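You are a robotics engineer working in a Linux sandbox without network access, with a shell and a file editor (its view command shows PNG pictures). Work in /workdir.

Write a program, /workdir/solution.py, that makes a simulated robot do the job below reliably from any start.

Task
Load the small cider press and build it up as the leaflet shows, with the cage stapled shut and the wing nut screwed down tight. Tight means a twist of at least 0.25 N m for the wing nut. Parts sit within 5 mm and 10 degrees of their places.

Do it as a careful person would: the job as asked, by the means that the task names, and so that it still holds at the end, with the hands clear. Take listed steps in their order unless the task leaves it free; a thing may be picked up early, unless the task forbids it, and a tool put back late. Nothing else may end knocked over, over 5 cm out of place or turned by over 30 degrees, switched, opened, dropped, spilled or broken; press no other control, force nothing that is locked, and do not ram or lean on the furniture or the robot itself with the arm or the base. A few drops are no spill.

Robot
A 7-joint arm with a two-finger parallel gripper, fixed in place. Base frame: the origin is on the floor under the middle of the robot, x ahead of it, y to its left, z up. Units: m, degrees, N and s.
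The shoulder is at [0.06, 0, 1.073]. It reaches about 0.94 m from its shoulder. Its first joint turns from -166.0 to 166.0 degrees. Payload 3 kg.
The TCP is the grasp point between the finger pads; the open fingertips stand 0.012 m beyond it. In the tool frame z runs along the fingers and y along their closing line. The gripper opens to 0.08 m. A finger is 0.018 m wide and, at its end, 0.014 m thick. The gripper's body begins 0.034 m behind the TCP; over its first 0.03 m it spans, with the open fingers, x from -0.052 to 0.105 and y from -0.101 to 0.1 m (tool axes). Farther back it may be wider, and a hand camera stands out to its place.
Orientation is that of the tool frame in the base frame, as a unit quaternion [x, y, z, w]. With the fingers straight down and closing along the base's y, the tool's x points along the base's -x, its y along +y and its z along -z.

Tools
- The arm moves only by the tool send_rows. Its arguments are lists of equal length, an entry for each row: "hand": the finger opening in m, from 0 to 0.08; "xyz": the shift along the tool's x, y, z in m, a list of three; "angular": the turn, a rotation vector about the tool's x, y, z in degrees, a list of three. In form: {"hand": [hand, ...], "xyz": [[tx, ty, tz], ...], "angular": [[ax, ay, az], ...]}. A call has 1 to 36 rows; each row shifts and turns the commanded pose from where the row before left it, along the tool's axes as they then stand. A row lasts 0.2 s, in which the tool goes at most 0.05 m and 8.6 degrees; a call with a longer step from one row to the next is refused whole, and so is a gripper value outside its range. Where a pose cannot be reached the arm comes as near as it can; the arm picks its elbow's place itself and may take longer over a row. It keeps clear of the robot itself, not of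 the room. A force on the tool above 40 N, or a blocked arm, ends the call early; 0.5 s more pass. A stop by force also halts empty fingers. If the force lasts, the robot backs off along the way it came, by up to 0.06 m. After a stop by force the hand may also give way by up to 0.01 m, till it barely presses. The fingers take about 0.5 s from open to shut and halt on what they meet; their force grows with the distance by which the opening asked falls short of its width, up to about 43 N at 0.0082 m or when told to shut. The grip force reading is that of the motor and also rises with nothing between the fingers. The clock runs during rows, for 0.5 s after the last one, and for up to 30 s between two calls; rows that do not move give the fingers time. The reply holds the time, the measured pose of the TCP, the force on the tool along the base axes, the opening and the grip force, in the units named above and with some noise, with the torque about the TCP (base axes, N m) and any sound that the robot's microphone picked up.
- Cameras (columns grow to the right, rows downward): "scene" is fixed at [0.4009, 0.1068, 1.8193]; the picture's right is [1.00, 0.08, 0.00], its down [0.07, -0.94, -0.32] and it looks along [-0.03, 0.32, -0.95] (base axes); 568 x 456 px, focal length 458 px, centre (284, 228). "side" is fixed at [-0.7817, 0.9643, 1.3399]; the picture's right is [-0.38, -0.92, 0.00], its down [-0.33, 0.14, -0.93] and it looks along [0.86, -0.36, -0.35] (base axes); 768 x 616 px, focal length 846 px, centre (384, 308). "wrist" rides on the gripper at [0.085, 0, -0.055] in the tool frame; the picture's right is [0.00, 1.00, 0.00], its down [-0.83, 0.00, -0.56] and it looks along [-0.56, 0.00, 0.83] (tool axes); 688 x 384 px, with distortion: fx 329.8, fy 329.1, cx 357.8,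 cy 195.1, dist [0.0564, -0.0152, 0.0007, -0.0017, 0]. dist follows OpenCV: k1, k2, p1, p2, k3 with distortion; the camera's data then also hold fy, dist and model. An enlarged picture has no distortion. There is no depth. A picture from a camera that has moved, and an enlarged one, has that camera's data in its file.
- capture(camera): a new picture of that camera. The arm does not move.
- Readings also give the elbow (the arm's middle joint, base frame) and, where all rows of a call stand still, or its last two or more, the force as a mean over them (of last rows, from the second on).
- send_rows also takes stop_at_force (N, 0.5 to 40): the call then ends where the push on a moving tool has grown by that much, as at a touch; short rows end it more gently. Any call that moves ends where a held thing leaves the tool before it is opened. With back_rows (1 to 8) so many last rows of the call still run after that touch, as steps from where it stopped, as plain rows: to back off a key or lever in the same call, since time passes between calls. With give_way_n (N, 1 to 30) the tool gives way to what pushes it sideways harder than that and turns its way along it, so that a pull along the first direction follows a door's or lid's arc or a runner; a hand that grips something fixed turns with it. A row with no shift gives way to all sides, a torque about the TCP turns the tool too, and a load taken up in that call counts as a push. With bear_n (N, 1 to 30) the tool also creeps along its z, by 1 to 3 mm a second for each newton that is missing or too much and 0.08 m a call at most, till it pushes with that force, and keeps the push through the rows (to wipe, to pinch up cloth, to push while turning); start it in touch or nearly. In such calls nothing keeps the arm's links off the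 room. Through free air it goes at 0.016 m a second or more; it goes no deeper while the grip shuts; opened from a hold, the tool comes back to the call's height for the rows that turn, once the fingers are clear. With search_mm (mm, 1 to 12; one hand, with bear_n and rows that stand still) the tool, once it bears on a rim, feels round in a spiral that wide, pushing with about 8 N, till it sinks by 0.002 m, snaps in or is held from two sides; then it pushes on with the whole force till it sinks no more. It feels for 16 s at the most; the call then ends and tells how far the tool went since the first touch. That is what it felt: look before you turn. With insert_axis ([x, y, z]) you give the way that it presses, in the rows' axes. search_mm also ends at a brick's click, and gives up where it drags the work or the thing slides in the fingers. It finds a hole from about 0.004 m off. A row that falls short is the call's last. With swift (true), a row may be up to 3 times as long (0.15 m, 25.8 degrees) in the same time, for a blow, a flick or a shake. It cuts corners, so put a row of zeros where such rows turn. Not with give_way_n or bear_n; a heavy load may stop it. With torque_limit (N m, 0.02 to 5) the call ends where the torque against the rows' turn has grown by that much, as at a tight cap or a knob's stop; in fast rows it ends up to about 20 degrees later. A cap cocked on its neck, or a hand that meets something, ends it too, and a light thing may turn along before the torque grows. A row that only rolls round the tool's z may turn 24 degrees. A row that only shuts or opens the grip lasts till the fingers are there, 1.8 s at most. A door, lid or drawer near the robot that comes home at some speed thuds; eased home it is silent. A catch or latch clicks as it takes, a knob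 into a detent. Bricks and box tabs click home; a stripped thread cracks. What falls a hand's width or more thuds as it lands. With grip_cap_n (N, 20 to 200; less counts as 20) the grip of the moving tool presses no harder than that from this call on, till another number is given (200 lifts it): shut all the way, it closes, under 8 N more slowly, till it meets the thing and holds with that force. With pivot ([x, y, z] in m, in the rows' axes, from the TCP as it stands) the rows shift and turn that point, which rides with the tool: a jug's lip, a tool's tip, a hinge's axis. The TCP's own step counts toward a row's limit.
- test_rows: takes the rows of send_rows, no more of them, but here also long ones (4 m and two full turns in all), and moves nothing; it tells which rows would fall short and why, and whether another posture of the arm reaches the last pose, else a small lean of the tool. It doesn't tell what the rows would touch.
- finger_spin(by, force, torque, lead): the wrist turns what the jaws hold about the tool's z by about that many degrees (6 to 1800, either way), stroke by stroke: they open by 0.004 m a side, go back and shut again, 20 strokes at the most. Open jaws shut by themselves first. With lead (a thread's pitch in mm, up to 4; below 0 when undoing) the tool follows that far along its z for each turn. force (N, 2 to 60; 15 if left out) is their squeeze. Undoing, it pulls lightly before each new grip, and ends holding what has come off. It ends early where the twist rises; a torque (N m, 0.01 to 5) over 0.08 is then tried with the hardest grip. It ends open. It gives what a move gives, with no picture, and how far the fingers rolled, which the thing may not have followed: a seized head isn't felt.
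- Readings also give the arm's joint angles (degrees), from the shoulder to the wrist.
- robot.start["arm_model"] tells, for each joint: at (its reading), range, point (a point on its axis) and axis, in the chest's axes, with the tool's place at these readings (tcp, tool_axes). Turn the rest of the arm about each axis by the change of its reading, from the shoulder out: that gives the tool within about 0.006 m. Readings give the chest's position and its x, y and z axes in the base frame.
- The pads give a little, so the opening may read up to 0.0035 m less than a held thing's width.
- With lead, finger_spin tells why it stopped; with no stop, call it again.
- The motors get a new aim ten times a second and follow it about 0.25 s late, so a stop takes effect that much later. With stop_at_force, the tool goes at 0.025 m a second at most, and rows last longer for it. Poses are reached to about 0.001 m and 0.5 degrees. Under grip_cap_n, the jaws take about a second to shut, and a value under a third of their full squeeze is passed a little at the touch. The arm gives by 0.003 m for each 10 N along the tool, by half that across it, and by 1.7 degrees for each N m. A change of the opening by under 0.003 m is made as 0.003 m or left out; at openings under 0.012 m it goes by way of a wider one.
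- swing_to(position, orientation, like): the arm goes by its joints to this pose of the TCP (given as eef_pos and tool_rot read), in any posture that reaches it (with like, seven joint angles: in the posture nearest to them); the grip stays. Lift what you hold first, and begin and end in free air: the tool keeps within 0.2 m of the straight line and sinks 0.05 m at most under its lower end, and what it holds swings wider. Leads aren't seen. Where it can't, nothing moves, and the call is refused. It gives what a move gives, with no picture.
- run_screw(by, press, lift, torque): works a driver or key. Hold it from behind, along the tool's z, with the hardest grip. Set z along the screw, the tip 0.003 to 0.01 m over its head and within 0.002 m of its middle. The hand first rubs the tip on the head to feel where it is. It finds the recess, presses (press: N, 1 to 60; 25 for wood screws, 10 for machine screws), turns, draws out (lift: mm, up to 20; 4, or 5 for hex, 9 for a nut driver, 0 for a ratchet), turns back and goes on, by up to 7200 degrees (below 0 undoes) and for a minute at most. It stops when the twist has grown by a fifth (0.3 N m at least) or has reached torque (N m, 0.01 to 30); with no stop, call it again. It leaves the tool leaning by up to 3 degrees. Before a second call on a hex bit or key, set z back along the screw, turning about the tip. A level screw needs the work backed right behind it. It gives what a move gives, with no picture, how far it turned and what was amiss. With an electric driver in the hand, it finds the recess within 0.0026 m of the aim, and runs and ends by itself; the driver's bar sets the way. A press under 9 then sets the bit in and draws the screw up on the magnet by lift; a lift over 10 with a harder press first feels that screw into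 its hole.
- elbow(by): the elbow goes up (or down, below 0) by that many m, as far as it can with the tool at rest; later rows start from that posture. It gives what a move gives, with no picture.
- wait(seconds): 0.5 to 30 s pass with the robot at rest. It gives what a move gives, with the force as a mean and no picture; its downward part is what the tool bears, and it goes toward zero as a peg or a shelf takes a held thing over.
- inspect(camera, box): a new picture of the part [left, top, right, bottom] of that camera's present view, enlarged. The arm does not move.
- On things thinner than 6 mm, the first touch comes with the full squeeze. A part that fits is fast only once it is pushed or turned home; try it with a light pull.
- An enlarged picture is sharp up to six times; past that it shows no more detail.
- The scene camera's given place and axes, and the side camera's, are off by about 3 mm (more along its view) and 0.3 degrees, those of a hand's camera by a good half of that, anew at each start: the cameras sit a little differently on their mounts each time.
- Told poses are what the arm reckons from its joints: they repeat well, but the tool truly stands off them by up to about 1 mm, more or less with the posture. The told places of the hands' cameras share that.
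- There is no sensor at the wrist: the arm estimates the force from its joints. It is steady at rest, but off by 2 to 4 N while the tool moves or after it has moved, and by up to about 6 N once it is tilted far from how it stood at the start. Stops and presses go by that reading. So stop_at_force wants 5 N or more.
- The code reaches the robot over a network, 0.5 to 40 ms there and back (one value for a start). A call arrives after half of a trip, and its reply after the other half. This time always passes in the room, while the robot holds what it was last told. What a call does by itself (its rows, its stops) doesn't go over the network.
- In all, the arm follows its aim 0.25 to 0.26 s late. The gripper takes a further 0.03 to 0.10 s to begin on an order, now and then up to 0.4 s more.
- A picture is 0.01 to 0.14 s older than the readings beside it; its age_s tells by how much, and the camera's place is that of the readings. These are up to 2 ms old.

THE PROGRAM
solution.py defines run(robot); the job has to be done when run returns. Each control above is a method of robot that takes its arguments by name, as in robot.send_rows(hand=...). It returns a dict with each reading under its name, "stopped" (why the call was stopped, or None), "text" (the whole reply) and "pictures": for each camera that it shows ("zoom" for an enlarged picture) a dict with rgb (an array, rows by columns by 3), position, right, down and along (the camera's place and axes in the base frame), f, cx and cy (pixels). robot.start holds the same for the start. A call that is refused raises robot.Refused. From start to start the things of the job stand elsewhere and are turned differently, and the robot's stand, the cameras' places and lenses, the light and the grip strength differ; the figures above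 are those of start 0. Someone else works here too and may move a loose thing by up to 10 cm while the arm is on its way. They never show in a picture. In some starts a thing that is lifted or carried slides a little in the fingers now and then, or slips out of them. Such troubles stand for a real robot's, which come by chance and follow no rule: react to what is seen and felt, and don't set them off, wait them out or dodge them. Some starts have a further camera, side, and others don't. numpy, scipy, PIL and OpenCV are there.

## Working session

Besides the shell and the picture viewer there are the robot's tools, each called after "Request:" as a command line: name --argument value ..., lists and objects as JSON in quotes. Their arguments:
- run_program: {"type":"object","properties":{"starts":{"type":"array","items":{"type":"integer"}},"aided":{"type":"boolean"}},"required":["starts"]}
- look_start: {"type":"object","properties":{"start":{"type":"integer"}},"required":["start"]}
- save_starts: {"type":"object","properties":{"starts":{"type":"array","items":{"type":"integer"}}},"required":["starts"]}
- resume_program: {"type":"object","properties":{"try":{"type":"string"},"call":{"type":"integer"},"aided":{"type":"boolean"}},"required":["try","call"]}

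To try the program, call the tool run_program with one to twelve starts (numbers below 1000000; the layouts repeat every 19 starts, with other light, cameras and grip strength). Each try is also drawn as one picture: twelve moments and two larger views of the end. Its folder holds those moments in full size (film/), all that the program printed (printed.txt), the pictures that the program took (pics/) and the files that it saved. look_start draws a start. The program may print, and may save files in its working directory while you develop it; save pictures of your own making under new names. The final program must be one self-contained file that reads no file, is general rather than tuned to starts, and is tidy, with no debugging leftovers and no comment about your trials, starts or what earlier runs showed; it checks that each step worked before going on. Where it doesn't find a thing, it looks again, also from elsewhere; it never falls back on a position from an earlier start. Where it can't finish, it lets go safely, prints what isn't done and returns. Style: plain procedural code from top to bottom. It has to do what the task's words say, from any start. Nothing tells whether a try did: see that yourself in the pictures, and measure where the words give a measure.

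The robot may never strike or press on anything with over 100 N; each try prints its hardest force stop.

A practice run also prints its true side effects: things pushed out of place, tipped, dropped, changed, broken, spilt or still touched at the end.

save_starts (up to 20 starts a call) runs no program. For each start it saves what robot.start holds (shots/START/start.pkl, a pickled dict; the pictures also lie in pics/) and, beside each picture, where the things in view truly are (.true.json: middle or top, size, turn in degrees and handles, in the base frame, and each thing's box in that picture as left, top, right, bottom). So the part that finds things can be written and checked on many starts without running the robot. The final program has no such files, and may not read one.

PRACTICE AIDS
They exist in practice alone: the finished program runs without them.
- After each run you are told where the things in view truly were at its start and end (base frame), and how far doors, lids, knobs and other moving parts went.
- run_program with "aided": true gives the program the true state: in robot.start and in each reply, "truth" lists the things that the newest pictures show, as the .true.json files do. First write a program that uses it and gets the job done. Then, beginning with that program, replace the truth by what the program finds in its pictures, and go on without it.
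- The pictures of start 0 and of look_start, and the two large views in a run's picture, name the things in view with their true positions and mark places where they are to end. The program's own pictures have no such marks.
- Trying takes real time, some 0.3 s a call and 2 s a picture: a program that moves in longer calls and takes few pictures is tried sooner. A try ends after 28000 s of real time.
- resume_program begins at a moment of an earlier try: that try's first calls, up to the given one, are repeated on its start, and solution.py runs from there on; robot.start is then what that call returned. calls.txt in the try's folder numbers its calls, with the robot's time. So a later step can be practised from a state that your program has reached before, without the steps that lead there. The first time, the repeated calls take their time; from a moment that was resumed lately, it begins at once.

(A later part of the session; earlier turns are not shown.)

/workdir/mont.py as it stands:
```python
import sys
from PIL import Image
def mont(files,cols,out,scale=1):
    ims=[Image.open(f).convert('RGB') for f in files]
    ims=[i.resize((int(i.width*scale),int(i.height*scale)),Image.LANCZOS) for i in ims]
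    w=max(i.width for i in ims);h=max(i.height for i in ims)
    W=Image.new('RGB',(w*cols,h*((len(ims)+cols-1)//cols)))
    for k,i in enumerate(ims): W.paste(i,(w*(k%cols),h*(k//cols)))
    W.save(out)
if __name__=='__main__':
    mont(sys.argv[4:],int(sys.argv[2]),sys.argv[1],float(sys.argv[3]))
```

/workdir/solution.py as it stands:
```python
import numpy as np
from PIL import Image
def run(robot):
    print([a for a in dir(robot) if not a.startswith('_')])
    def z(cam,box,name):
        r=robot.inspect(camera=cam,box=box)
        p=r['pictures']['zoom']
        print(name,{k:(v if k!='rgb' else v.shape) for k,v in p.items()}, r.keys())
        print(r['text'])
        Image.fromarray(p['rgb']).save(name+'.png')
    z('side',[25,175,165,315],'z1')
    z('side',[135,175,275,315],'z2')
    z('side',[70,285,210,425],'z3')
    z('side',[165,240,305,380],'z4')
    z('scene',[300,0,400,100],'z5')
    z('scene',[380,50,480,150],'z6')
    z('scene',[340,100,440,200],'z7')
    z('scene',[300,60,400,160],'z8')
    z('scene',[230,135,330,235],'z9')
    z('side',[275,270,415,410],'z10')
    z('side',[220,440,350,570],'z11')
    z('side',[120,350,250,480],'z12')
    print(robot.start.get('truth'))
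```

View /workdir/a.png

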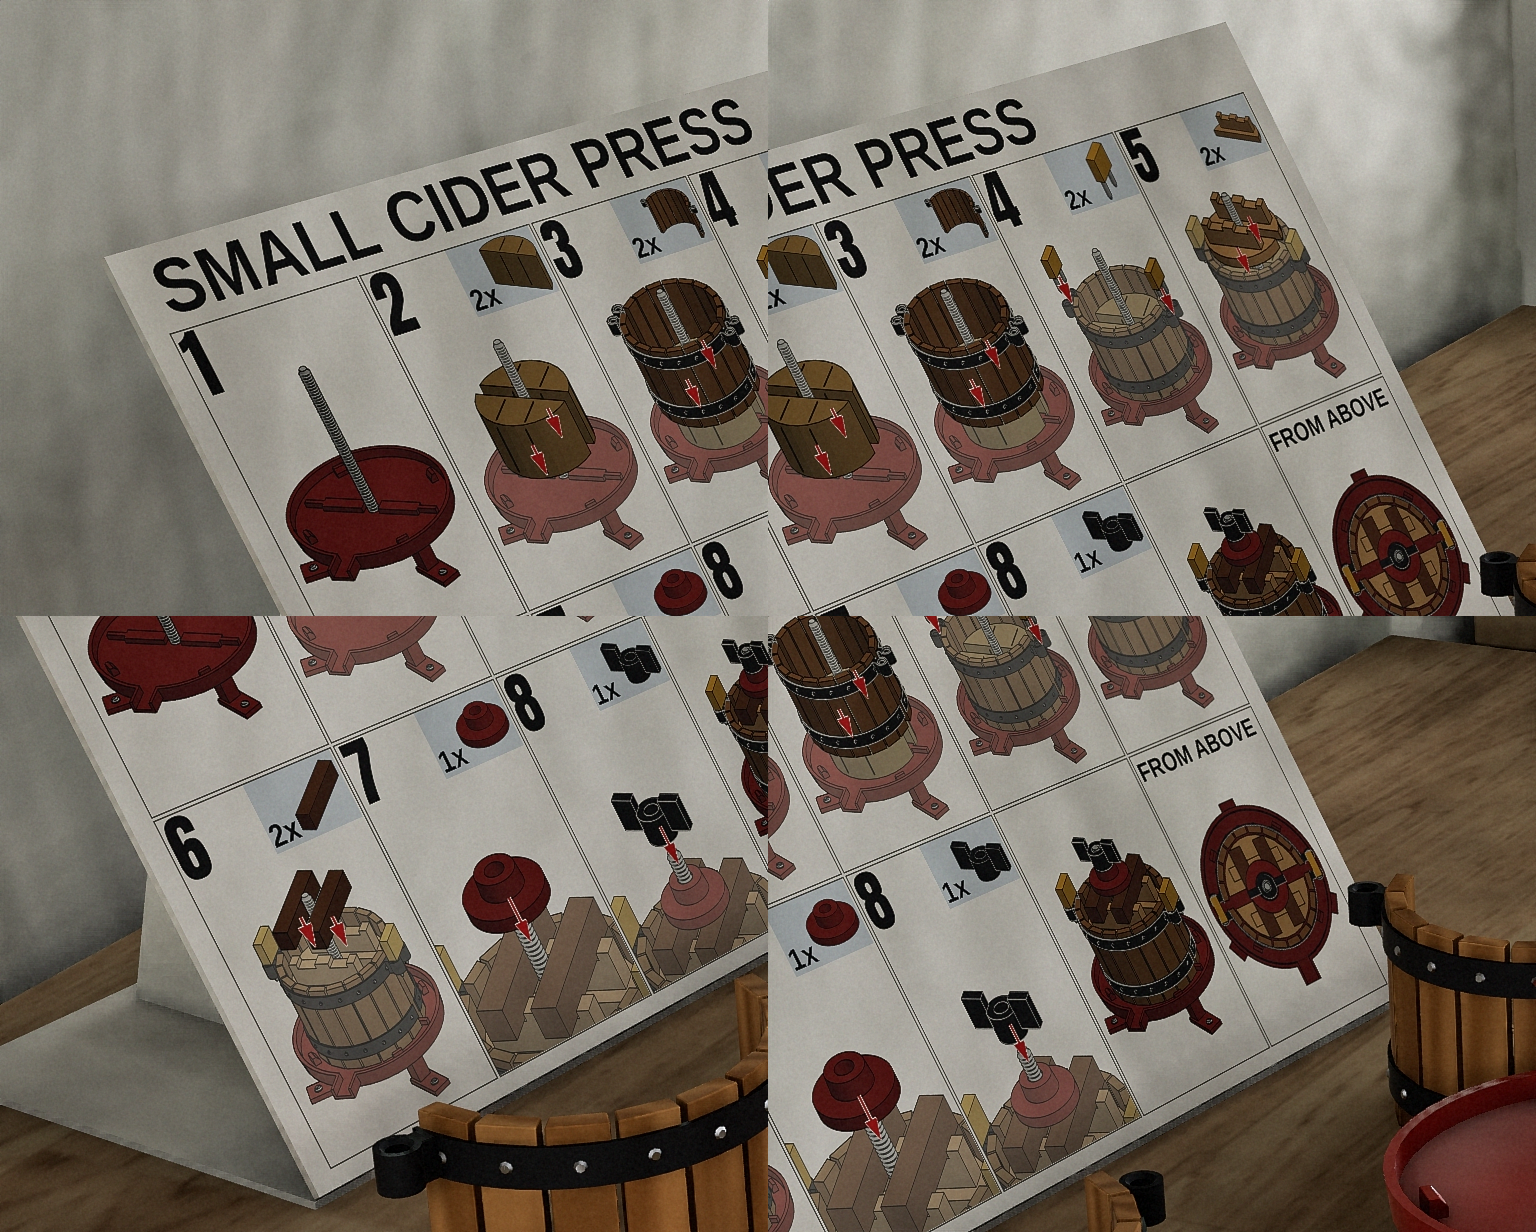

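View /workdir/c.png

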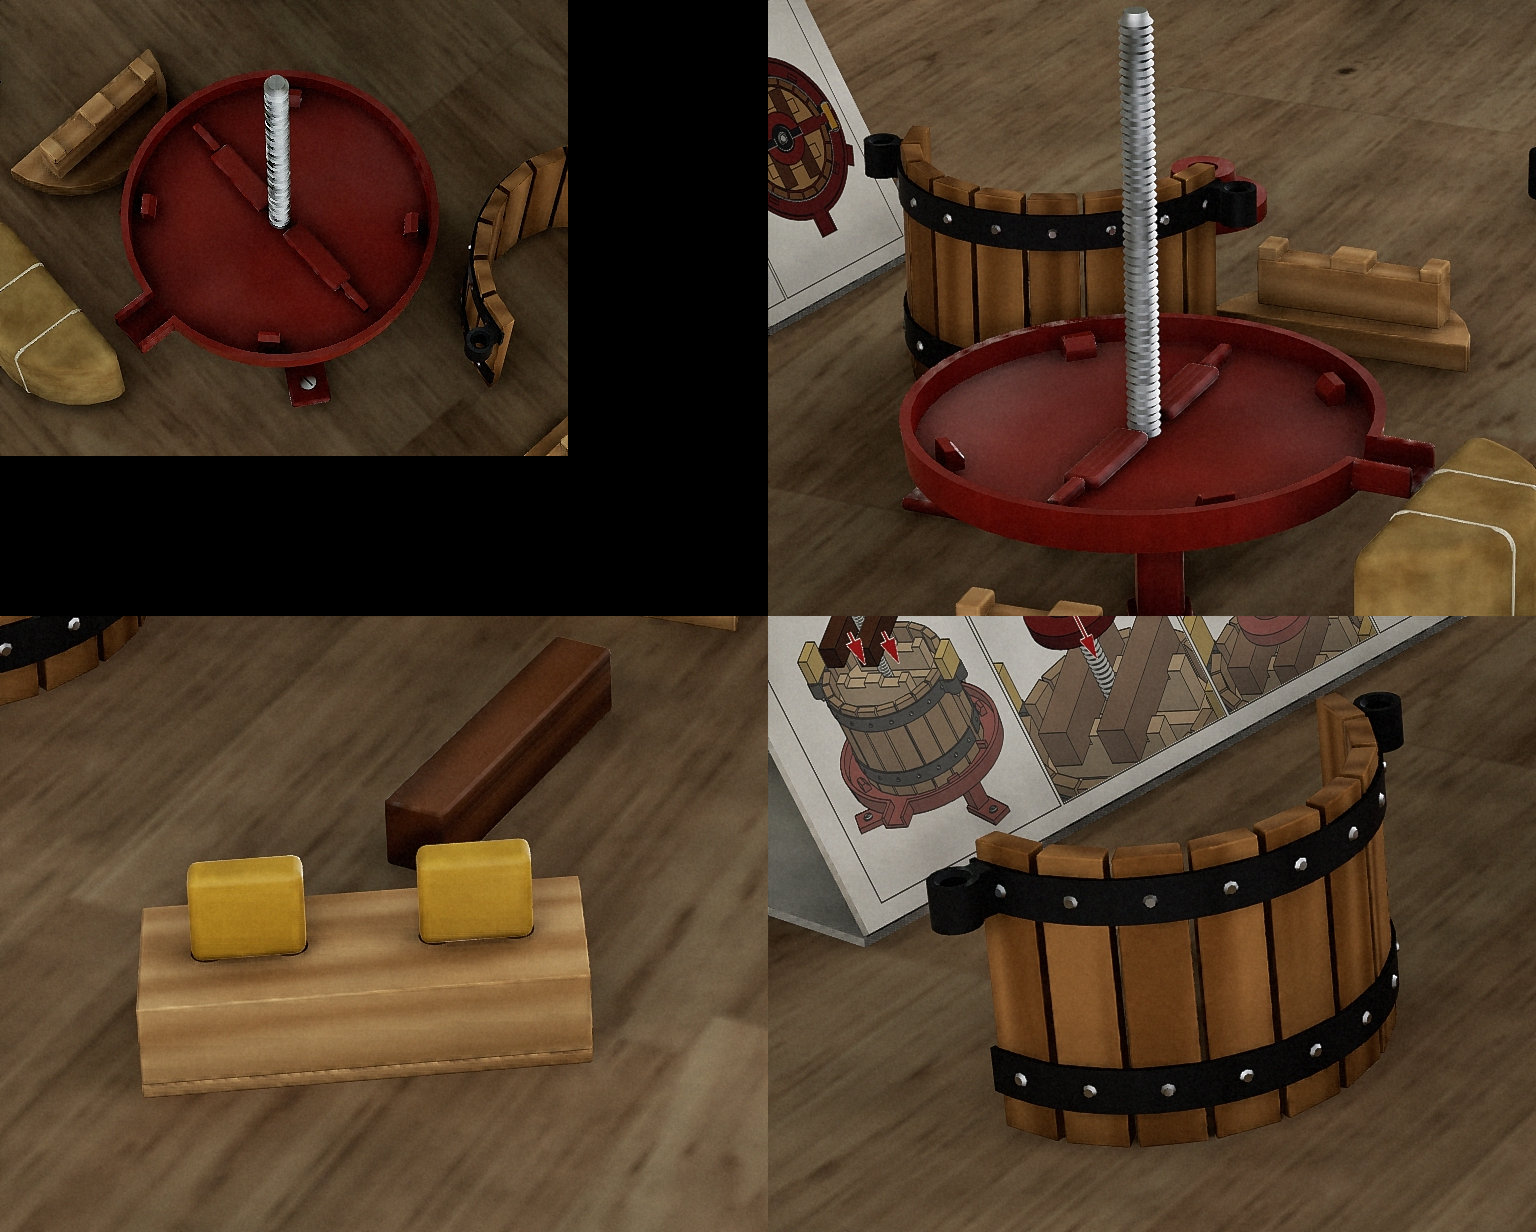

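View /workdir/runs/002_start0/film.png

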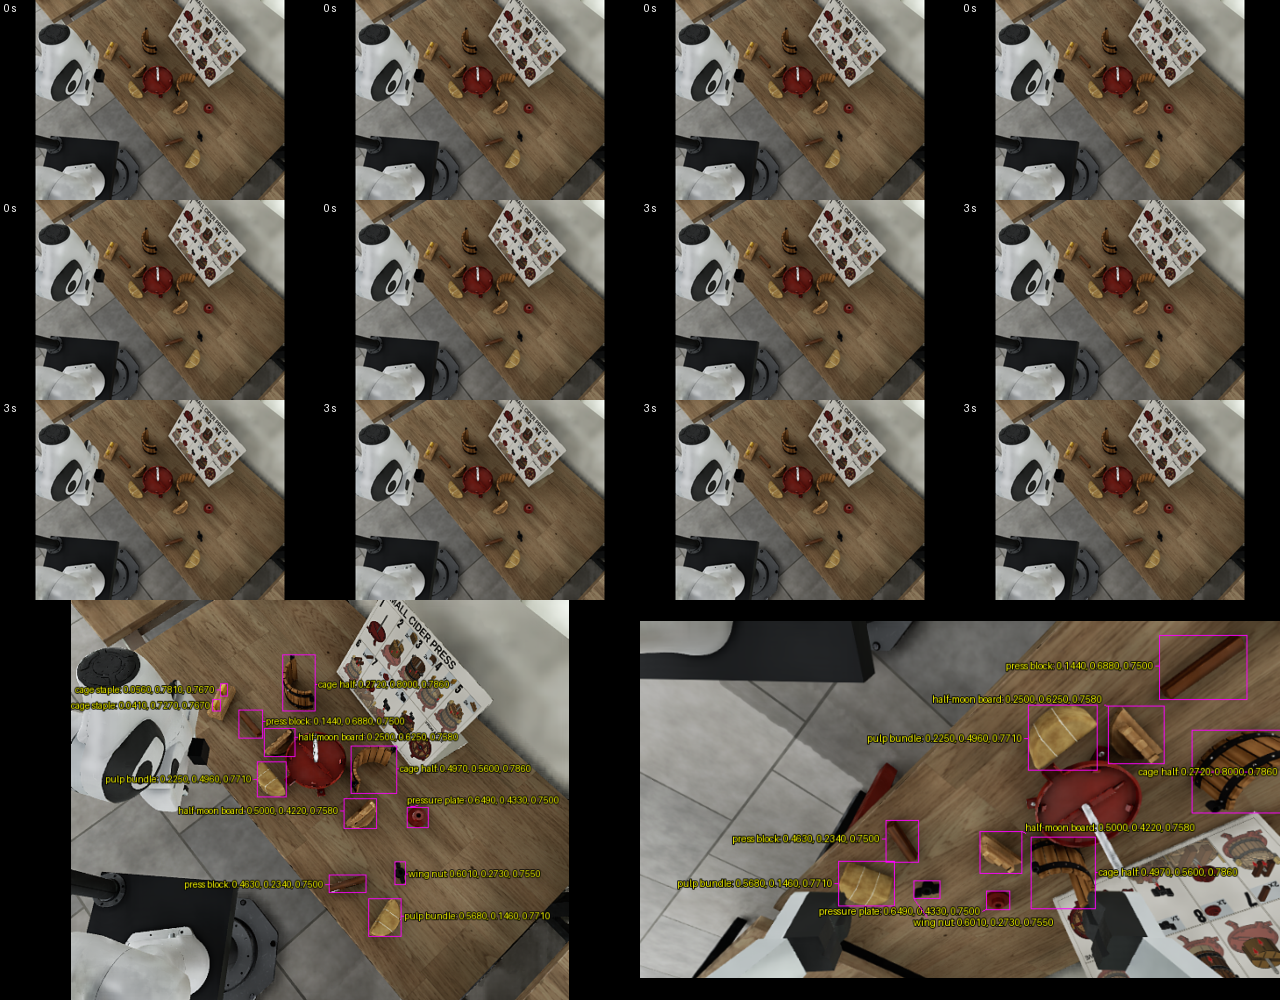

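```bash
cd /workdir; cat > dump2.py <<'E'
import json,glob,numpy as np
for s in range(20):
    T={}
    for c in ['scene','wrist','side']:
        for t in json.load(open(f'shots/{s}/pics/000_{c}.true.json'))['things']:
            T[(t['name'],tuple(t['centre']))]=t
    print(s,len(T),' '.join(sorted({f"{t['name'][:7]}{t['size']}{t['foot_top_z'][0]}".replace(' ','').replace('0.0','') for t in T.values()})))
    r=[np.hypot(t['centre'][0]-.06,t['centre'][1]) for t in T.values()]
    a=[np.degrees(np.arctan2(t['centre'][1],t['centre'][0]-.06)) for t in T.values()]
    print('   r',round(min(r),2),round(max(r),2),'ang',round(min(a)),round(max(a)))
E
python3 dump2.py
```

```text
0 12 cageha[0.166,63,92]0.74 cagest[1,28,45]0.745 half-mo[0.109,48,37]0.74 pressb[18,96,2]0.74 pressur[56,56,21]0.74 pulpbu[0.107,46,62]0.74 wingnu[58,26,3]0.74
   r 0.47 0.83 ang 16 91
1 12 cageha[0.166,63,92]0.74 cagest[1,28,45]0.745 half-mo[0.109,48,37]0.74 pressb[18,96,2]0.74 pressur[56,56,21]0.74 pulpbu[0.107,46,62]0.74 wingnu[58,26,3]0.74
   r 0.4 0.78 ang 1 94
2 12 cageha[0.166,63,92]0.74 cagest[1,28,45]0.745 half-mo[0.109,48,37]0.74 pressb[18,96,2]0.74 pressur[56,56,21]0.74 pulpbu[0.107,46,62]0.74 wingnu[58,26,3]0.74
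   r 0.42 0.86 ang -76 1
3 13 cageha[0.166,63,92]0.74 cagest[1,28,45]0.745 half-mo[0.109,48,37]0.74 pressb[18,96,2]0.74 pressur[56,56,21]0.74 pulpbu[0.107,46,62]0.74 staple[44,0.11,26]0.74 wingnu[58,26,3]0.74
   r 0.4 0.8 ang 5 84
4 12 cageha[0.166,63,92]0.74 cagest[1,28,45]0.745 half-mo[0.109,48,37]0.74 pressb[18,96,2]0.74 pressur[56,56,21]0.74 pulpbu[0.107,46,62]0.74 wingnu[58,26,3]0.74
   r 0.4 0.71 ang 2 92
5 12 cageha[0.166,63,92]0.74 cagest[1,28,45]0.745 half-mo[0.109,48,37]0.74 pressb[18,96,2]0.74 pressur[56,56,21]0.74 pulpbu[0.107,46,62]0.74 wingnu[58,26,3]0.74
   r 0.37 0.87 ang 32 112
6 12 cageha[0.166,63,92]0.74 cagest[1,28,45]0.745 half-mo[0.109,48,37]0.74 pressb[18,96,2]0.74 pressur[56,56,21]0.74 pulpbu[0.107,46,62]0.74 wingnu[58,26,3]0.74
   r 0.45 0.86 ang 12 95
7 13 cageha[0.166,63,92]0.74 cagest[1,28,45]0.745 half-mo[0.109,48,37]0.74 pressb[18,96,2]0.74 pressur[56,56,21]0.74 pulpbu[0.107,46,62]0.74 staple[44,0.11,26]0.74 wingnu[58,26,3]0.74
   r 0.44 0.8 ang 14 88
8 12 cageha[0.166,63,92]0.74 cagest[1,28,45]0.745 half-mo[0.109,48,37]0.74 pressb[18,96,2]0.74 pressur[56,56,21]0.74 pulpbu[0.107,46,62]0.74 wingnu[58,26,3]0.74
   r 0.49 0.89 ang -40 31
9 12 cageha[0.166,63,92]0.74 cagest[1,28,45]0.745 half-mo[0.109,48,37]0.74 pressb[18,96,2]0.74 pressur[56,56,21]0.74 pulpbu[0.107,46,62]0.74 wingnu[58,26,3]0.74
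   r 0.53 0.87 ang -27 39
10 12 cageha[0.166,63,92]0.74 cagest[1,28,45]0.745 half-mo[0.109,48,37]0.74 pressb[18,96,2]0.74 pressur[56,56,21]0.74 pulpbu[0.107,46,62]0.74 wingnu[58,26,3]0.74
   r 0.51 0.83 ang 3 82
11 12 cageha[0.166,63,92]0.74 cagest[1,28,45]0.745 half-mo[0.109,48,37]0.74 pressb[18,96,2]0.74 pressur[56,56,21]0.74 pulpbu[0.107,46,62]0.74 wingnu[58,26,3]0.74
   r 0.46 0.82 ang 8 81
12 12 cageha[0.166,63,92]0.74 cagest[1,28,45]0.745 half-mo[0.109,48,37]0.74 pressb[18,96,2]0.74 pressur[56,56,21]0.74 pulpbu[0.107,46,62]0.74 wingnu[58,26,3]0.74
   r 0.49 0.79 ang 8 86
13 12 cageha[0.166,63,92]0.74 cagest[1,28,45]0.745 half-mo[0.109,48,37]0.74 pressb[18,96,2]0.74 pressur[56,56,21]0.74 pulpbu[0.107,46,62]0.74 wingnu[58,26,3]0.74
   r 0.41 0.74 ang 3 92
14 12 cageha[0.166,63,92]0.74 cagest[1,28,45]0.745 half-mo[0.109,48,37]0.74 pressb[18,96,2]0.74 pressur[56,56,21]0.74 pulpbu[0.107,46,62]0.74 wingnu[58,26,3]0.74
   r 0.46 0.76 ang 11 95
15 12 cageha[0.166,63,92]0.74 cagest[1,28,45]0.745 half-mo[0.109,48,37]0.74 pressb[18,96,2]0.74 pressur[56,56,21]0.74 pulpbu[0.107,46,62]0.74 wingnu[58,26,3]0.74
   r 0.43 0.77 ang 5 94
16 12 cageha[0.166,63,92]0.74 cagest[1,28,45]0.745 half-mo[0.109,48,37]0.74 pressb[18,96,2]0.74 pressur[56,56,21]0.74 pulpbu[0.107,46,62]0.74 wingnu[58,26,3]0.74
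   r 0.51 0.84 ang 18 84
17 12 cageha[0.166,63,92]0.74 cagest[1,28,45]0.745 half-mo[0.109,48,37]0.74 pressb[18,96,2]0.74 pressur[56,56,21]0.74 pulpbu[0.107,46,62]0.74 wingnu[58,26,3]0.74
   r 0.5 0.88 ang 18 83
18 12 cageha[0.166,63,92]0.74 cagest[1,28,45]0.745 half-mo[0.109,48,37]0.74 pressb[18,96,2]0.74 pressur[56,56,21]0.74 pulpbu[0.107,46,62]0.74 wingnu[58,26,3]0.74
   r 0.45 0.82 ang 12 85
19 12 cageha[0.166,63,92]0.74 cagest[1,28,45]0.745 half-mo[0.109,48,37]0.74 pressb[18,96,2]0.74 pressur[56,56,21]0.74 pulpbu[0.107,46,62]0.74 wingnu[58,26,3]0.74
   r 0.47 0.83 ang 16 91
```

```bash
cd /workdir; cat > dump3.py <<'E'
import json,glob,numpy as np,pickle
for s in range(20):
    d=pickle.load(open(f'shots/{s}/start.pkl','rb'))
    T={}
    for c in ['scene','wrist','side']:
        for t in json.load(open(f'shots/{s}/pics/000_{c}.true.json'))['things']:
            T[(t['name'],tuple(t['centre']))]=t
    ch=np.array(d['chest position']);A=np.array(d['chest axes'])
    sh=ch+A.T@np.array(d['arm_model']['point'][0])
    L=sorted([(round(float(np.hypot(t['centre'][0]-sh[0],t['centre'][1]-sh[1])),3),t['name'][:8]) for t in T.values()])[::-1]
    print(s,ch,A[0],sh.round(3),d['joint angles'],L[:4])
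E
python3 dump3.py
```

```text
0 [2.000e-04 1.000e-04 1.073e+00] [1.e+00 2.e-04 0.e+00] [0.06  0.    1.073] [74.9, -32.6, 2.6, 137.4, 1.4, 75.2, 76.7] [(0.827, 'cage hal'), (0.781, 'cage sta'), (0.731, 'pressure'), (0.727, 'cage sta')]
1 [ 1.000e-04 -2.000e-04  1.073e+00] [1. 0. 0.] [ 0.06  -0.     1.073] [-5.0, -13.6, -0.9, 123.6, -0.2, 70.1, -5.9] [(0.783, 'press bl'), (0.748, 'cage sta'), (0.695, 'cage sta'), (0.682, 'cage hal')]
2 [0.     0.     1.0731] [1. 0. 0.] [0.06  0.    1.073] [20.4, -10.9, 0.7, 121.2, 0.1, 69.7, 21.0] [(0.86, 'pulp bun'), (0.834, 'cage sta'), (0.791, 'cage sta'), (0.77, 'cage hal')]
3 [-1.0000e-04 -2.0000e-04  1.0731e+00] [1. 0. 0.] [ 0.06  -0.     1.073] [54.0, -19.2, 0.9, 131.9, 0.3, 67.4, 54.7] [(0.797, 'half-moo'), (0.756, 'cage hal'), (0.748, 'pressure'), (0.722, 'half-moo')]
4 [-1.0000e-04 -2.0000e-04  1.0731e+00] [1.e+00 2.e-04 0.e+00] [ 0.06  -0.     1.073] [19.3, -38.9, -3.6, 152.7, -2.5, 66.1, 17.5] [(0.708, 'cage hal'), (0.694, 'wing nut'), (0.692, 'pressure'), (0.68, 'half-moo')]
5 [-1.0000e-04  2.0000e-04  1.0729e+00] [1. 0. 0.] [0.06  0.    1.073] [16.0, -37.7, 2.5, 140.3, 1.5, 77.3, 17.7] [(0.872, 'pressure'), (0.723, 'wing nut'), (0.704, 'half-moo'), (0.693, 'cage hal')]
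6 [ 1.000e-04 -1.000e-04  1.073e+00] [1.e+00 2.e-04 0.e+00] [ 0.06  -0.     1.073] [61.7, -23.9, -6.1, 134.5, -2.7, 69.2, 57.0] [(0.861, 'press bl'), (0.76, 'cage sta'), (0.743, 'cage hal'), (0.726, 'cage sta')]
7 [ 1.0000e-04 -2.0000e-04  1.0729e+00] [1. 0. 0.] [ 0.06  -0.     1.073] [77.8, -2.8, 0.7, 113.1, 0.0, 69.7, 78.5] [(0.802, 'wing nut'), (0.758, 'cage hal'), (0.757, 'half-moo'), (0.727, 'pressure')]
8 [ 0.000e+00 -1.000e-04  1.073e+00] [1. 0. 0.] [ 0.06  -0.     1.073] [17.1, -38.0, 2.1, 146.1, 1.4, 72.0, 18.5] [(0.885, 'half-moo'), (0.842, 'press bl'), (0.81, 'cage hal'), (0.798, 'cage sta')]
9 [-1.0000e-04  1.0000e-04  1.0729e+00] [1. 0. 0.] [0.06  0.    1.073] [15.2, -36.8, 1.1, 148.0, 0.7, 68.9, 15.9] [(0.871, 'cage hal'), (0.836, 'half-moo'), (0.808, 'pressure'), (0.785, 'cage hal')]
10 [ 1.000e-04 -1.000e-04  1.073e+00] [1.e+00 2.e-04 0.e+00] [ 0.06  -0.     1.073] [-0.7, -19.0, -1.8, 137.4, -0.7, 61.6, -2.2] [(0.832, 'cage hal'), (0.813, 'cage hal'), (0.734, 'wing nut'), (0.717, 'press bl')]
11 [1.0000e-04 1.0000e-04 1.0729e+00] [1. 0. 0.] [0.06  0.    1.073] [57.1, -3.8, 0.2, 123.0, 0.0, 60.8, 57.3] [(0.818, 'cage sta'), (0.765, 'cage hal'), (0.764, 'cage sta'), (0.749, 'half-moo')]
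12 [-1.0000e-04  1.0000e-04  1.0732e+00] [1. 0. 0.] [0.06  0.    1.073] [43.4, -10.1, 0.8, 116.5, 0.2, 73.6, 44.1] [(0.791, 'cage sta'), (0.783, 'cage hal'), (0.763, 'cage hal'), (0.736, 'cage sta')]
13 [-2.0000e-04 -1.0000e-04  1.0729e+00] [1. 0. 0.] [ 0.06  -0.     1.073] [31.4, -9.8, 1.9, 125.8, 0.4, 64.0, 33.2] [(0.739, 'cage sta'), (0.714, 'cage hal'), (0.688, 'cage hal'), (0.685, 'cage sta')]
14 [-2.0000e-04  2.0000e-04  1.0729e+00] [1.e+00 2.e-04 0.e+00] [0.06  0.    1.073] [66.2, -34.9, 27.8, 135.5, 15.9, 76.8, 85.9] [(0.76, 'wing nut'), (0.756, 'cage hal'), (0.739, 'press bl'), (0.736, 'half-moo')]
15 [-2.0000e-04 -1.0000e-04  1.0732e+00] [1. 0. 0.] [ 0.06  -0.     1.073] [72.9, -18.8, -15.3, 134.1, -5.4, 64.2, 60.8] [(0.775, 'pressure'), (0.73, 'cage sta'), (0.675, 'cage sta'), (0.661, 'cage hal')]
16 [ 2.0000e-04 -2.0000e-04  1.0731e+00] [1. 0. 0.] [ 0.06  -0.     1.073] [49.0, -14.1, 0.5, 132.4, 0.1, 61.6, 49.5] [(0.837, 'press bl'), (0.82, 'half-moo'), (0.813, 'cage hal'), (0.81, 'cage hal')]
17 [1.0000e-04 1.0000e-04 1.0731e+00] [1. 0. 0.] [0.06  0.    1.073] [28.2, -42.1, 3.0, 146.1, 2.0, 76.0, 29.7] [(0.882, 'cage hal'), (0.771, 'cage hal'), (0.761, 'wing nut'), (0.754, 'cage sta')]
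18 [ 1.0000e-04 -1.0000e-04  1.0729e+00] [1.e+00 2.e-04 0.e+00] [ 0.06  -0.     1.073] [75.9, -18.9, 0.6, 130.1, 0.2, 68.9, 76.4] [(0.822, 'press bl'), (0.805, 'cage hal'), (0.784, 'cage hal'), (0.742, 'cage sta')]
19 [-0.000e+00  1.000e-04  1.073e+00] [1.e+00 2.e-04 0.e+00] [0.06  0.    1.073] [73.6, -17.8, 0.8, 132.4, 0.2, 65.3, 74.2] [(0.828, 'cage hal'), (0.781, 'cage sta'), (0.731, 'pressure'), (0.727, 'cage sta')]
```

```bash
cd /workdir
cat > ex_lib.py <<'E'
import numpy as np, time, pickle
from PIL import Image
from scipy.spatial.transform import Rotation as Rot
S={}
def upd(r):
    if 'eef_pos' in r:
        S['p']=np.array(r['eef_pos']);S['R']=Rot.from_quat(r['tool_rot']).as_matrix();S['r']=r
    return r
def down(yaw,):
    c,s=np.cos(np.radians(yaw)),np.sin(np.radians(yaw))
    return np.array([[c,s,0],[s,-c,0],[0,0,-1.]])
def go(robot,p,R,hand=None,step=0.04,ast=8,**kw):
    if hand is not None:S['h']=hand
    p=np.array(p,float)
    rv=Rot.from_matrix(S['R'].T@R).as_rotvec()
    n=int(max(np.ceil(np.linalg.norm(p-S['p'])/step),np.ceil(np.degrees(np.linalg.norm(rv))/ast),1))
    xyz=[((S['R']@Rot.from_rotvec(rv*k/n).as_matrix()).T@(p-S['p'])/n).tolist() for k in range(n)]
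    t=time.time()
    r=upd(robot.send_rows(hand=[S['h']]*n,xyz=xyz,angular=[np.degrees(rv/n).tolist()]*n,**kw))
    print('go',n,'err',((S['p']-p)*1000).round(1),np.degrees(Rot.from_matrix(S['R']@R.T).as_rotvec()).round(2),r['stopped'],r['joint angles'],r['force'],list(r['pictures']),round(time.time()-t,2))
    return r
def proj(c,P):
    d=np.array(P)-c['position']
    return np.array([c['cx']+c['f']*(d@c['right'])/(d@c['along']),c['cy']+c['f']*(d@c['down'])/(d@c['along'])])
def zoom(robot,cam,c,P,w,name):
    u=proj(c,P);H,W=c['rgb'].shape[:2];h=w*H/W
    l=np.clip(u[0]-w/2,0,W-w);t=np.clip(u[1]-h/2,0,H-h)
    r=robot.inspect(camera=cam,box=[int(l),int(t),int(l+w),int(t+h)])
    p=dict(r['pictures']['zoom']);p['tcp']=S['p'];p['R']=S['R']
    pickle.dump(p,open(name+'.pkl','wb'));Image.fromarray(p['rgb']).save(name+'.png')
    return p
E
cat ex_lib.py > solution.py; cat >> solution.py <<'E'
def run(robot):
    upd(robot.start);S['h']=0.08
    side=robot.start['pictures']['side']
    P=np.array([0.3,0.45,1.1])
    for i,yaw in enumerate([154.5,64.5,-25.5+360-90]):
        r=go(robot,P,down(yaw))
        if i==0: print(r['text'],type(r['pictures']),{k:type(v) for k,v in r['pictures'].items()})
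        r=go(robot,P,down(yaw))
        zoom(robot,'side',side,P+[0,0,0.1],280,f'g{i}')
        zoom(robot,'side',side,P+[0,0,0.02],128,f'f{i}')
        if i==1: go(robot,P,down(154.5))
    r=go(robot,P,down(154.5),hand=0.02)
    r=go(robot,P,down(154.5),hand=0.02)
    zoom(robot,'side',side,P+[0,0,0.02],128,f'f3')
    print(robot.test_rows(hand=[0.02]*2,xyz=[[0,0,0.1],[0,0.6,0]],angular=[[0,0,0]]*2))
    print(robot.test_rows(hand=[0.02]*2,xyz=[[0,0,0.1],[0,0.0,0]],angular=[[0,0,0]]*2))
    print(robot.wait(seconds=0.5)['text'])
E
```

```text
(no output)
```

Request:
run_program --starts '[0]'

```text
start 0: the program ran to its end; ended at 18 s after 19 calls; force stops 0; side effects: none; picture: runs/003_start0/film.png
truly, at the start (base frame, m): pulp bundle middle [0.225, 0.496, 0.771], turned 134.0 degrees; cage half middle [0.272, 0.8, 0.786], turned 117.0 degrees; cage staple middle [0.041, 0.727, 0.767], turned -15.0 degrees; half-moon board middle [0.25, 0.625, 0.758], turned -130.0 degrees; press block middle [0.144, 0.688, 0.75], turned 43.0 degrees; pulp bundle middle [0.568, 0.146, 0.771], turned -121.0 degrees; cage half middle [0.497, 0.56, 0.786], turned 47.0 degrees; cage staple middle [0.056, 0.781, 0.767], turned -15.0 degrees; half-moon board middle [0.5, 0.422, 0.758], turned -133.0 degrees; press block middle [0.463, 0.234, 0.75], turned 111.0 degrees; pressure plate middle [0.649, 0.433, 0.75], turned 67.0 degrees; wing nut middle [0.601, 0.273, 0.755], turned -73.0 degrees
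truly, at the end (base frame, m): pulp bundle middle [0.225, 0.496, 0.771], turned 134.0 degrees; cage half middle [0.272, 0.8, 0.786], turned 117.0 degrees; cage staple middle [0.041, 0.727, 0.767], turned -15.0 degrees; half-moon board middle [0.25, 0.625, 0.758], turned -130.0 degrees; press block middle [0.144, 0.688, 0.75], turned 43.0 degrees; pulp bundle middle [0.568, 0.146, 0.771], turned -121.0 degrees; cage half middle [0.497, 0.56, 0.786], turned 47.0 degrees; cage staple middle [0.056, 0.781, 0.767], turned -15.0 degrees; half-moon board middle [0.5, 0.422, 0.758], turned -133.0 degrees; press block middle [0.463, 0.234, 0.75], turned 111.0 degrees; pressure plate middle [0.649, 0.433, 0.75], turned 67.0 degrees; wing nut middle [0.601, 0.273, 0.755], turned -73.0 degrees
go 5 err [1.  0.2 0.1] [-0.09  0.14  0.09] None [63.2, -7.4, -1.3, 122.7, -0.1, 65.0, 87.3] [0.0, 1.5, 0.2] [] 0.71
time_s: 1.6
eef_pos: [0.301, 0.4502, 1.1001]
tool_rot: [0.22, 0.976, -0.001, -0.001]
force: [0.0, 1.5, 0.2]
moment: [-0.11, 0.02, 0.11]
grip_width: 0.08
gripper_force: 0.0
joint angles: [63.2, -7.4, -1.3, 122.7, -0.1, 65.0, 87.3]
elbow: [0.0799, 0.0361, 1.397]
joints allow a turn about the tool's z of: [30.0, -300.0]
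chest position: [0.0002, 0.0, 1.073]
chest axes: [[1.0, 0.0, 0.0], [0.0, 1.0, 0.0001], [0.0, -0.0001, 1.0]] <class 'dict'> {}
go 1 err [-0.7  0.1 -0.1] [0.   0.   0.09] None [63.2, -7.7, -1.2, 123.1, -0.2, 64.6, 87.5] [0.2, 1.0, -0.1] [] 0.33
go 12 err [-0.4  0.4 -0.5] [ 0.06 -0.1  35.32] None [-19.5, -30.9, 71.4, 121.5, 30.8, 71.9, 118.8] [1.1, 0.4, -0.3] [] 1.26
go 5 err [-0.7  0.  -0.3] [-0.04 -0.16 35.32] None [-19.4, -30.9, 71.3, 121.6, 30.7, 71.9, 118.8] [0.9, 1.6, -0.1] [] 0.48
go 7 err [ 0.3 -0.3 -0.6] [0.14 0.09 0.09] None [-11.0, -21.4, 66.4, 122.4, 21.3, 67.8, 71.0] [1.4, 0.7, 0.0] [] 1.01
go 12 err [ 0.   0.1 -0.4] [-0.06  0.1   0.08] None [6.2, -12.7, 52.5, 122.8, 11.1, 65.6, -11.2] [0.9, 1.2, 0.3] [] 1.27
go 1 err [ 0.   0.1 -0.3] [ 0.    0.   -0.08] None [6.2, -12.8, 52.5, 122.8, 11.1, 65.6, -11.0] [1.0, 1.2, 0.2] [] 0.45
go 12 err [ 0.   0.1 -0.2] [-0.03 -0.11 -0.04] None [-10.8, -21.2, 66.4, 122.3, 20.8, 67.8, 71.5] [2.2, 0.0, 0.3] [] 1.36
go 1 err [-0.1  0.2 -0.2] [-0.03 -0.11  0.21] None [-10.7, -21.2, 66.3, 122.3, 20.8, 67.8, 71.3] [2.3, 0.0, -0.2] [] 0.33
{'stopped': None, 'text': 'would fall short: row 2 (row 2: the arm is stretched; short by 0.315 m and 0.0 degrees; no clear posture reaches the last pose from here)', 'would fall short': 'row 2 (row 2: the arm is stretched; short by 0.315 m and 0.0 degrees; no clear posture reaches the last pose from here)', 'pictures': {}}
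{'stopped': None, 'text': 'every row is in reach', 'every row is in reach': '', 'pictures': {}}
time_s: 18.1
eef_pos: [0.3, 0.4502, 1.1007]
tool_rot: [0.219, 0.976, 0.0, 0.001]
force: [1.4, 0.1, -0.2]
mean force: [1.38, 0.07, -0.15]
moment: [0.03, 0.11, 0.19]
grip_width: 0.0202
gripper_force: 0.0
joint angles: [-10.6, -21.2, 66.3, 122.2, 20.8, 68.0, 71.3]
elbow: [-0.008, 0.0901, 1.38]
chest position: [0.0002, 0.0001, 1.073]
chest axes: [[1.0, 0.0, 0.0], [0.0, 1.0, 0.0], [0.0, 0.0, 1.0]]
```

```bash
cd /workdir; R=$(ls -d runs/* | tail -1); cat $R/printed.txt; ls $R/pics | head -40 | tr '\n' ' '; python3 mont.py a.png 2 1 $R/{g0,g1,f0,f1}.png
```

```text
go 5 err [1.  0.2 0.1] [-0.09  0.14  0.09] None [63.2, -7.4, -1.3, 122.7, -0.1, 65.0, 87.3] [0.0, 1.5, 0.2] [] 0.71
time_s: 1.6
eef_pos: [0.301, 0.4502, 1.1001]
tool_rot: [0.22, 0.976, -0.001, -0.001]
force: [0.0, 1.5, 0.2]
moment: [-0.11, 0.02, 0.11]
grip_width: 0.08
gripper_force: 0.0
joint angles: [63.2, -7.4, -1.3, 122.7, -0.1, 65.0, 87.3]
elbow: [0.0799, 0.0361, 1.397]
joints allow a turn about the tool's z of: [30.0, -300.0]
chest position: [0.0002, 0.0, 1.073]
chest axes: [[1.0, 0.0, 0.0], [0.0, 1.0, 0.0001], [0.0, -0.0001, 1.0]] <class 'dict'> {}
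go 1 err [-0.7  0.1 -0.1] [0.   0.   0.09] None [63.2, -7.7, -1.2, 123.1, -0.2, 64.6, 87.5] [0.2, 1.0, -0.1] [] 0.33
go 12 err [-0.4  0.4 -0.5] [ 0.06 -0.1  35.32] None [-19.5, -30.9, 71.4, 121.5, 30.8, 71.9, 118.8] [1.1, 0.4, -0.3] [] 1.26
go 5 err [-0.7  0.  -0.3] [-0.04 -0.16 35.32] None [-19.4, -30.9, 71.3, 121.6, 30.7, 71.9, 118.8] [0.9, 1.6, -0.1] [] 0.48
go 7 err [ 0.3 -0.3 -0.6] [0.14 0.09 0.09] None [-11.0, -21.4, 66.4, 122.4, 21.3, 67.8, 71.0] [1.4, 0.7, 0.0] [] 1.01
go 12 err [ 0.   0.1 -0.4] [-0.06  0.1   0.08] None [6.2, -12.7, 52.5, 122.8, 11.1, 65.6, -11.2] [0.9, 1.2, 0.3] [] 1.27
go 1 err [ 0.   0.1 -0.3] [ 0.    0.   -0.08] None [6.2, -12.8, 52.5, 122.8, 11.1, 65.6, -11.0] [1.0, 1.2, 0.2] [] 0.45
go 12 err [ 0.   0.1 -0.2] [-0.03 -0.11 -0.04] None [-10.8, -21.2, 66.4, 122.3, 20.8, 67.8, 71.5] [2.2, 0.0, 0.3] [] 1.36
go 1 err [-0.1  0.2 -0.2] [-0.03 -0.11  0.21] None [-10.7, -21.2, 66.3, 122.3, 20.8, 67.8, 71.3] [2.3, 0.0, -0.2] [] 0.33
{'stopped': None, 'text': 'would fall short: row 2 (row 2: the arm is stretched; short by 0.315 m and 0.0 degrees; no clear posture reaches the last pose from here)', 'would fall short': 'row 2 (row 2: the arm is stretched; short by 0.315 m and 0.0 degrees; no clear posture reaches the last pose from here)', 'pictures': {}}
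{'stopped': None, 'text': 'every row is in reach', 'every row is in reach': '', 'pictures': {}}
time_s: 18.1
eef_pos: [0.3, 0.4502, 1.1007]
tool_rot: [0.219, 0.976, 0.0, 0.001]
force: [1.4, 0.1, -0.2]
mean force: [1.38, 0.07, -0.15]
moment: [0.03, 0.11, 0.19]
grip_width: 0.0202
gripper_force: 0.0
joint angles: [-10.6, -21.2, 66.3, 122.2, 20.8, 68.0, 71.3]
elbow: [-0.008, 0.0901, 1.38]
chest position: [0.0002, 0.0001, 1.073]
chest axes: [[1.0, 0.0, 0.0], [0.0, 1.0, 0.0], [0.0, 0.0, 1.0]]
000_scene.json 000_scene.png 000_side.json 000_side.png 000_wrist.json 000_wrist.png 003_zoom.json 003_zoom.png 004_zoom.json 004_zoom.png 008_zoom.json 008_zoom.png 009_zoom.json 009_zoom.png 014_zoom.json 014_zoom.png 015_zoom.json 015_zoom.png 018_zoom.json 018_zoom.png 
```

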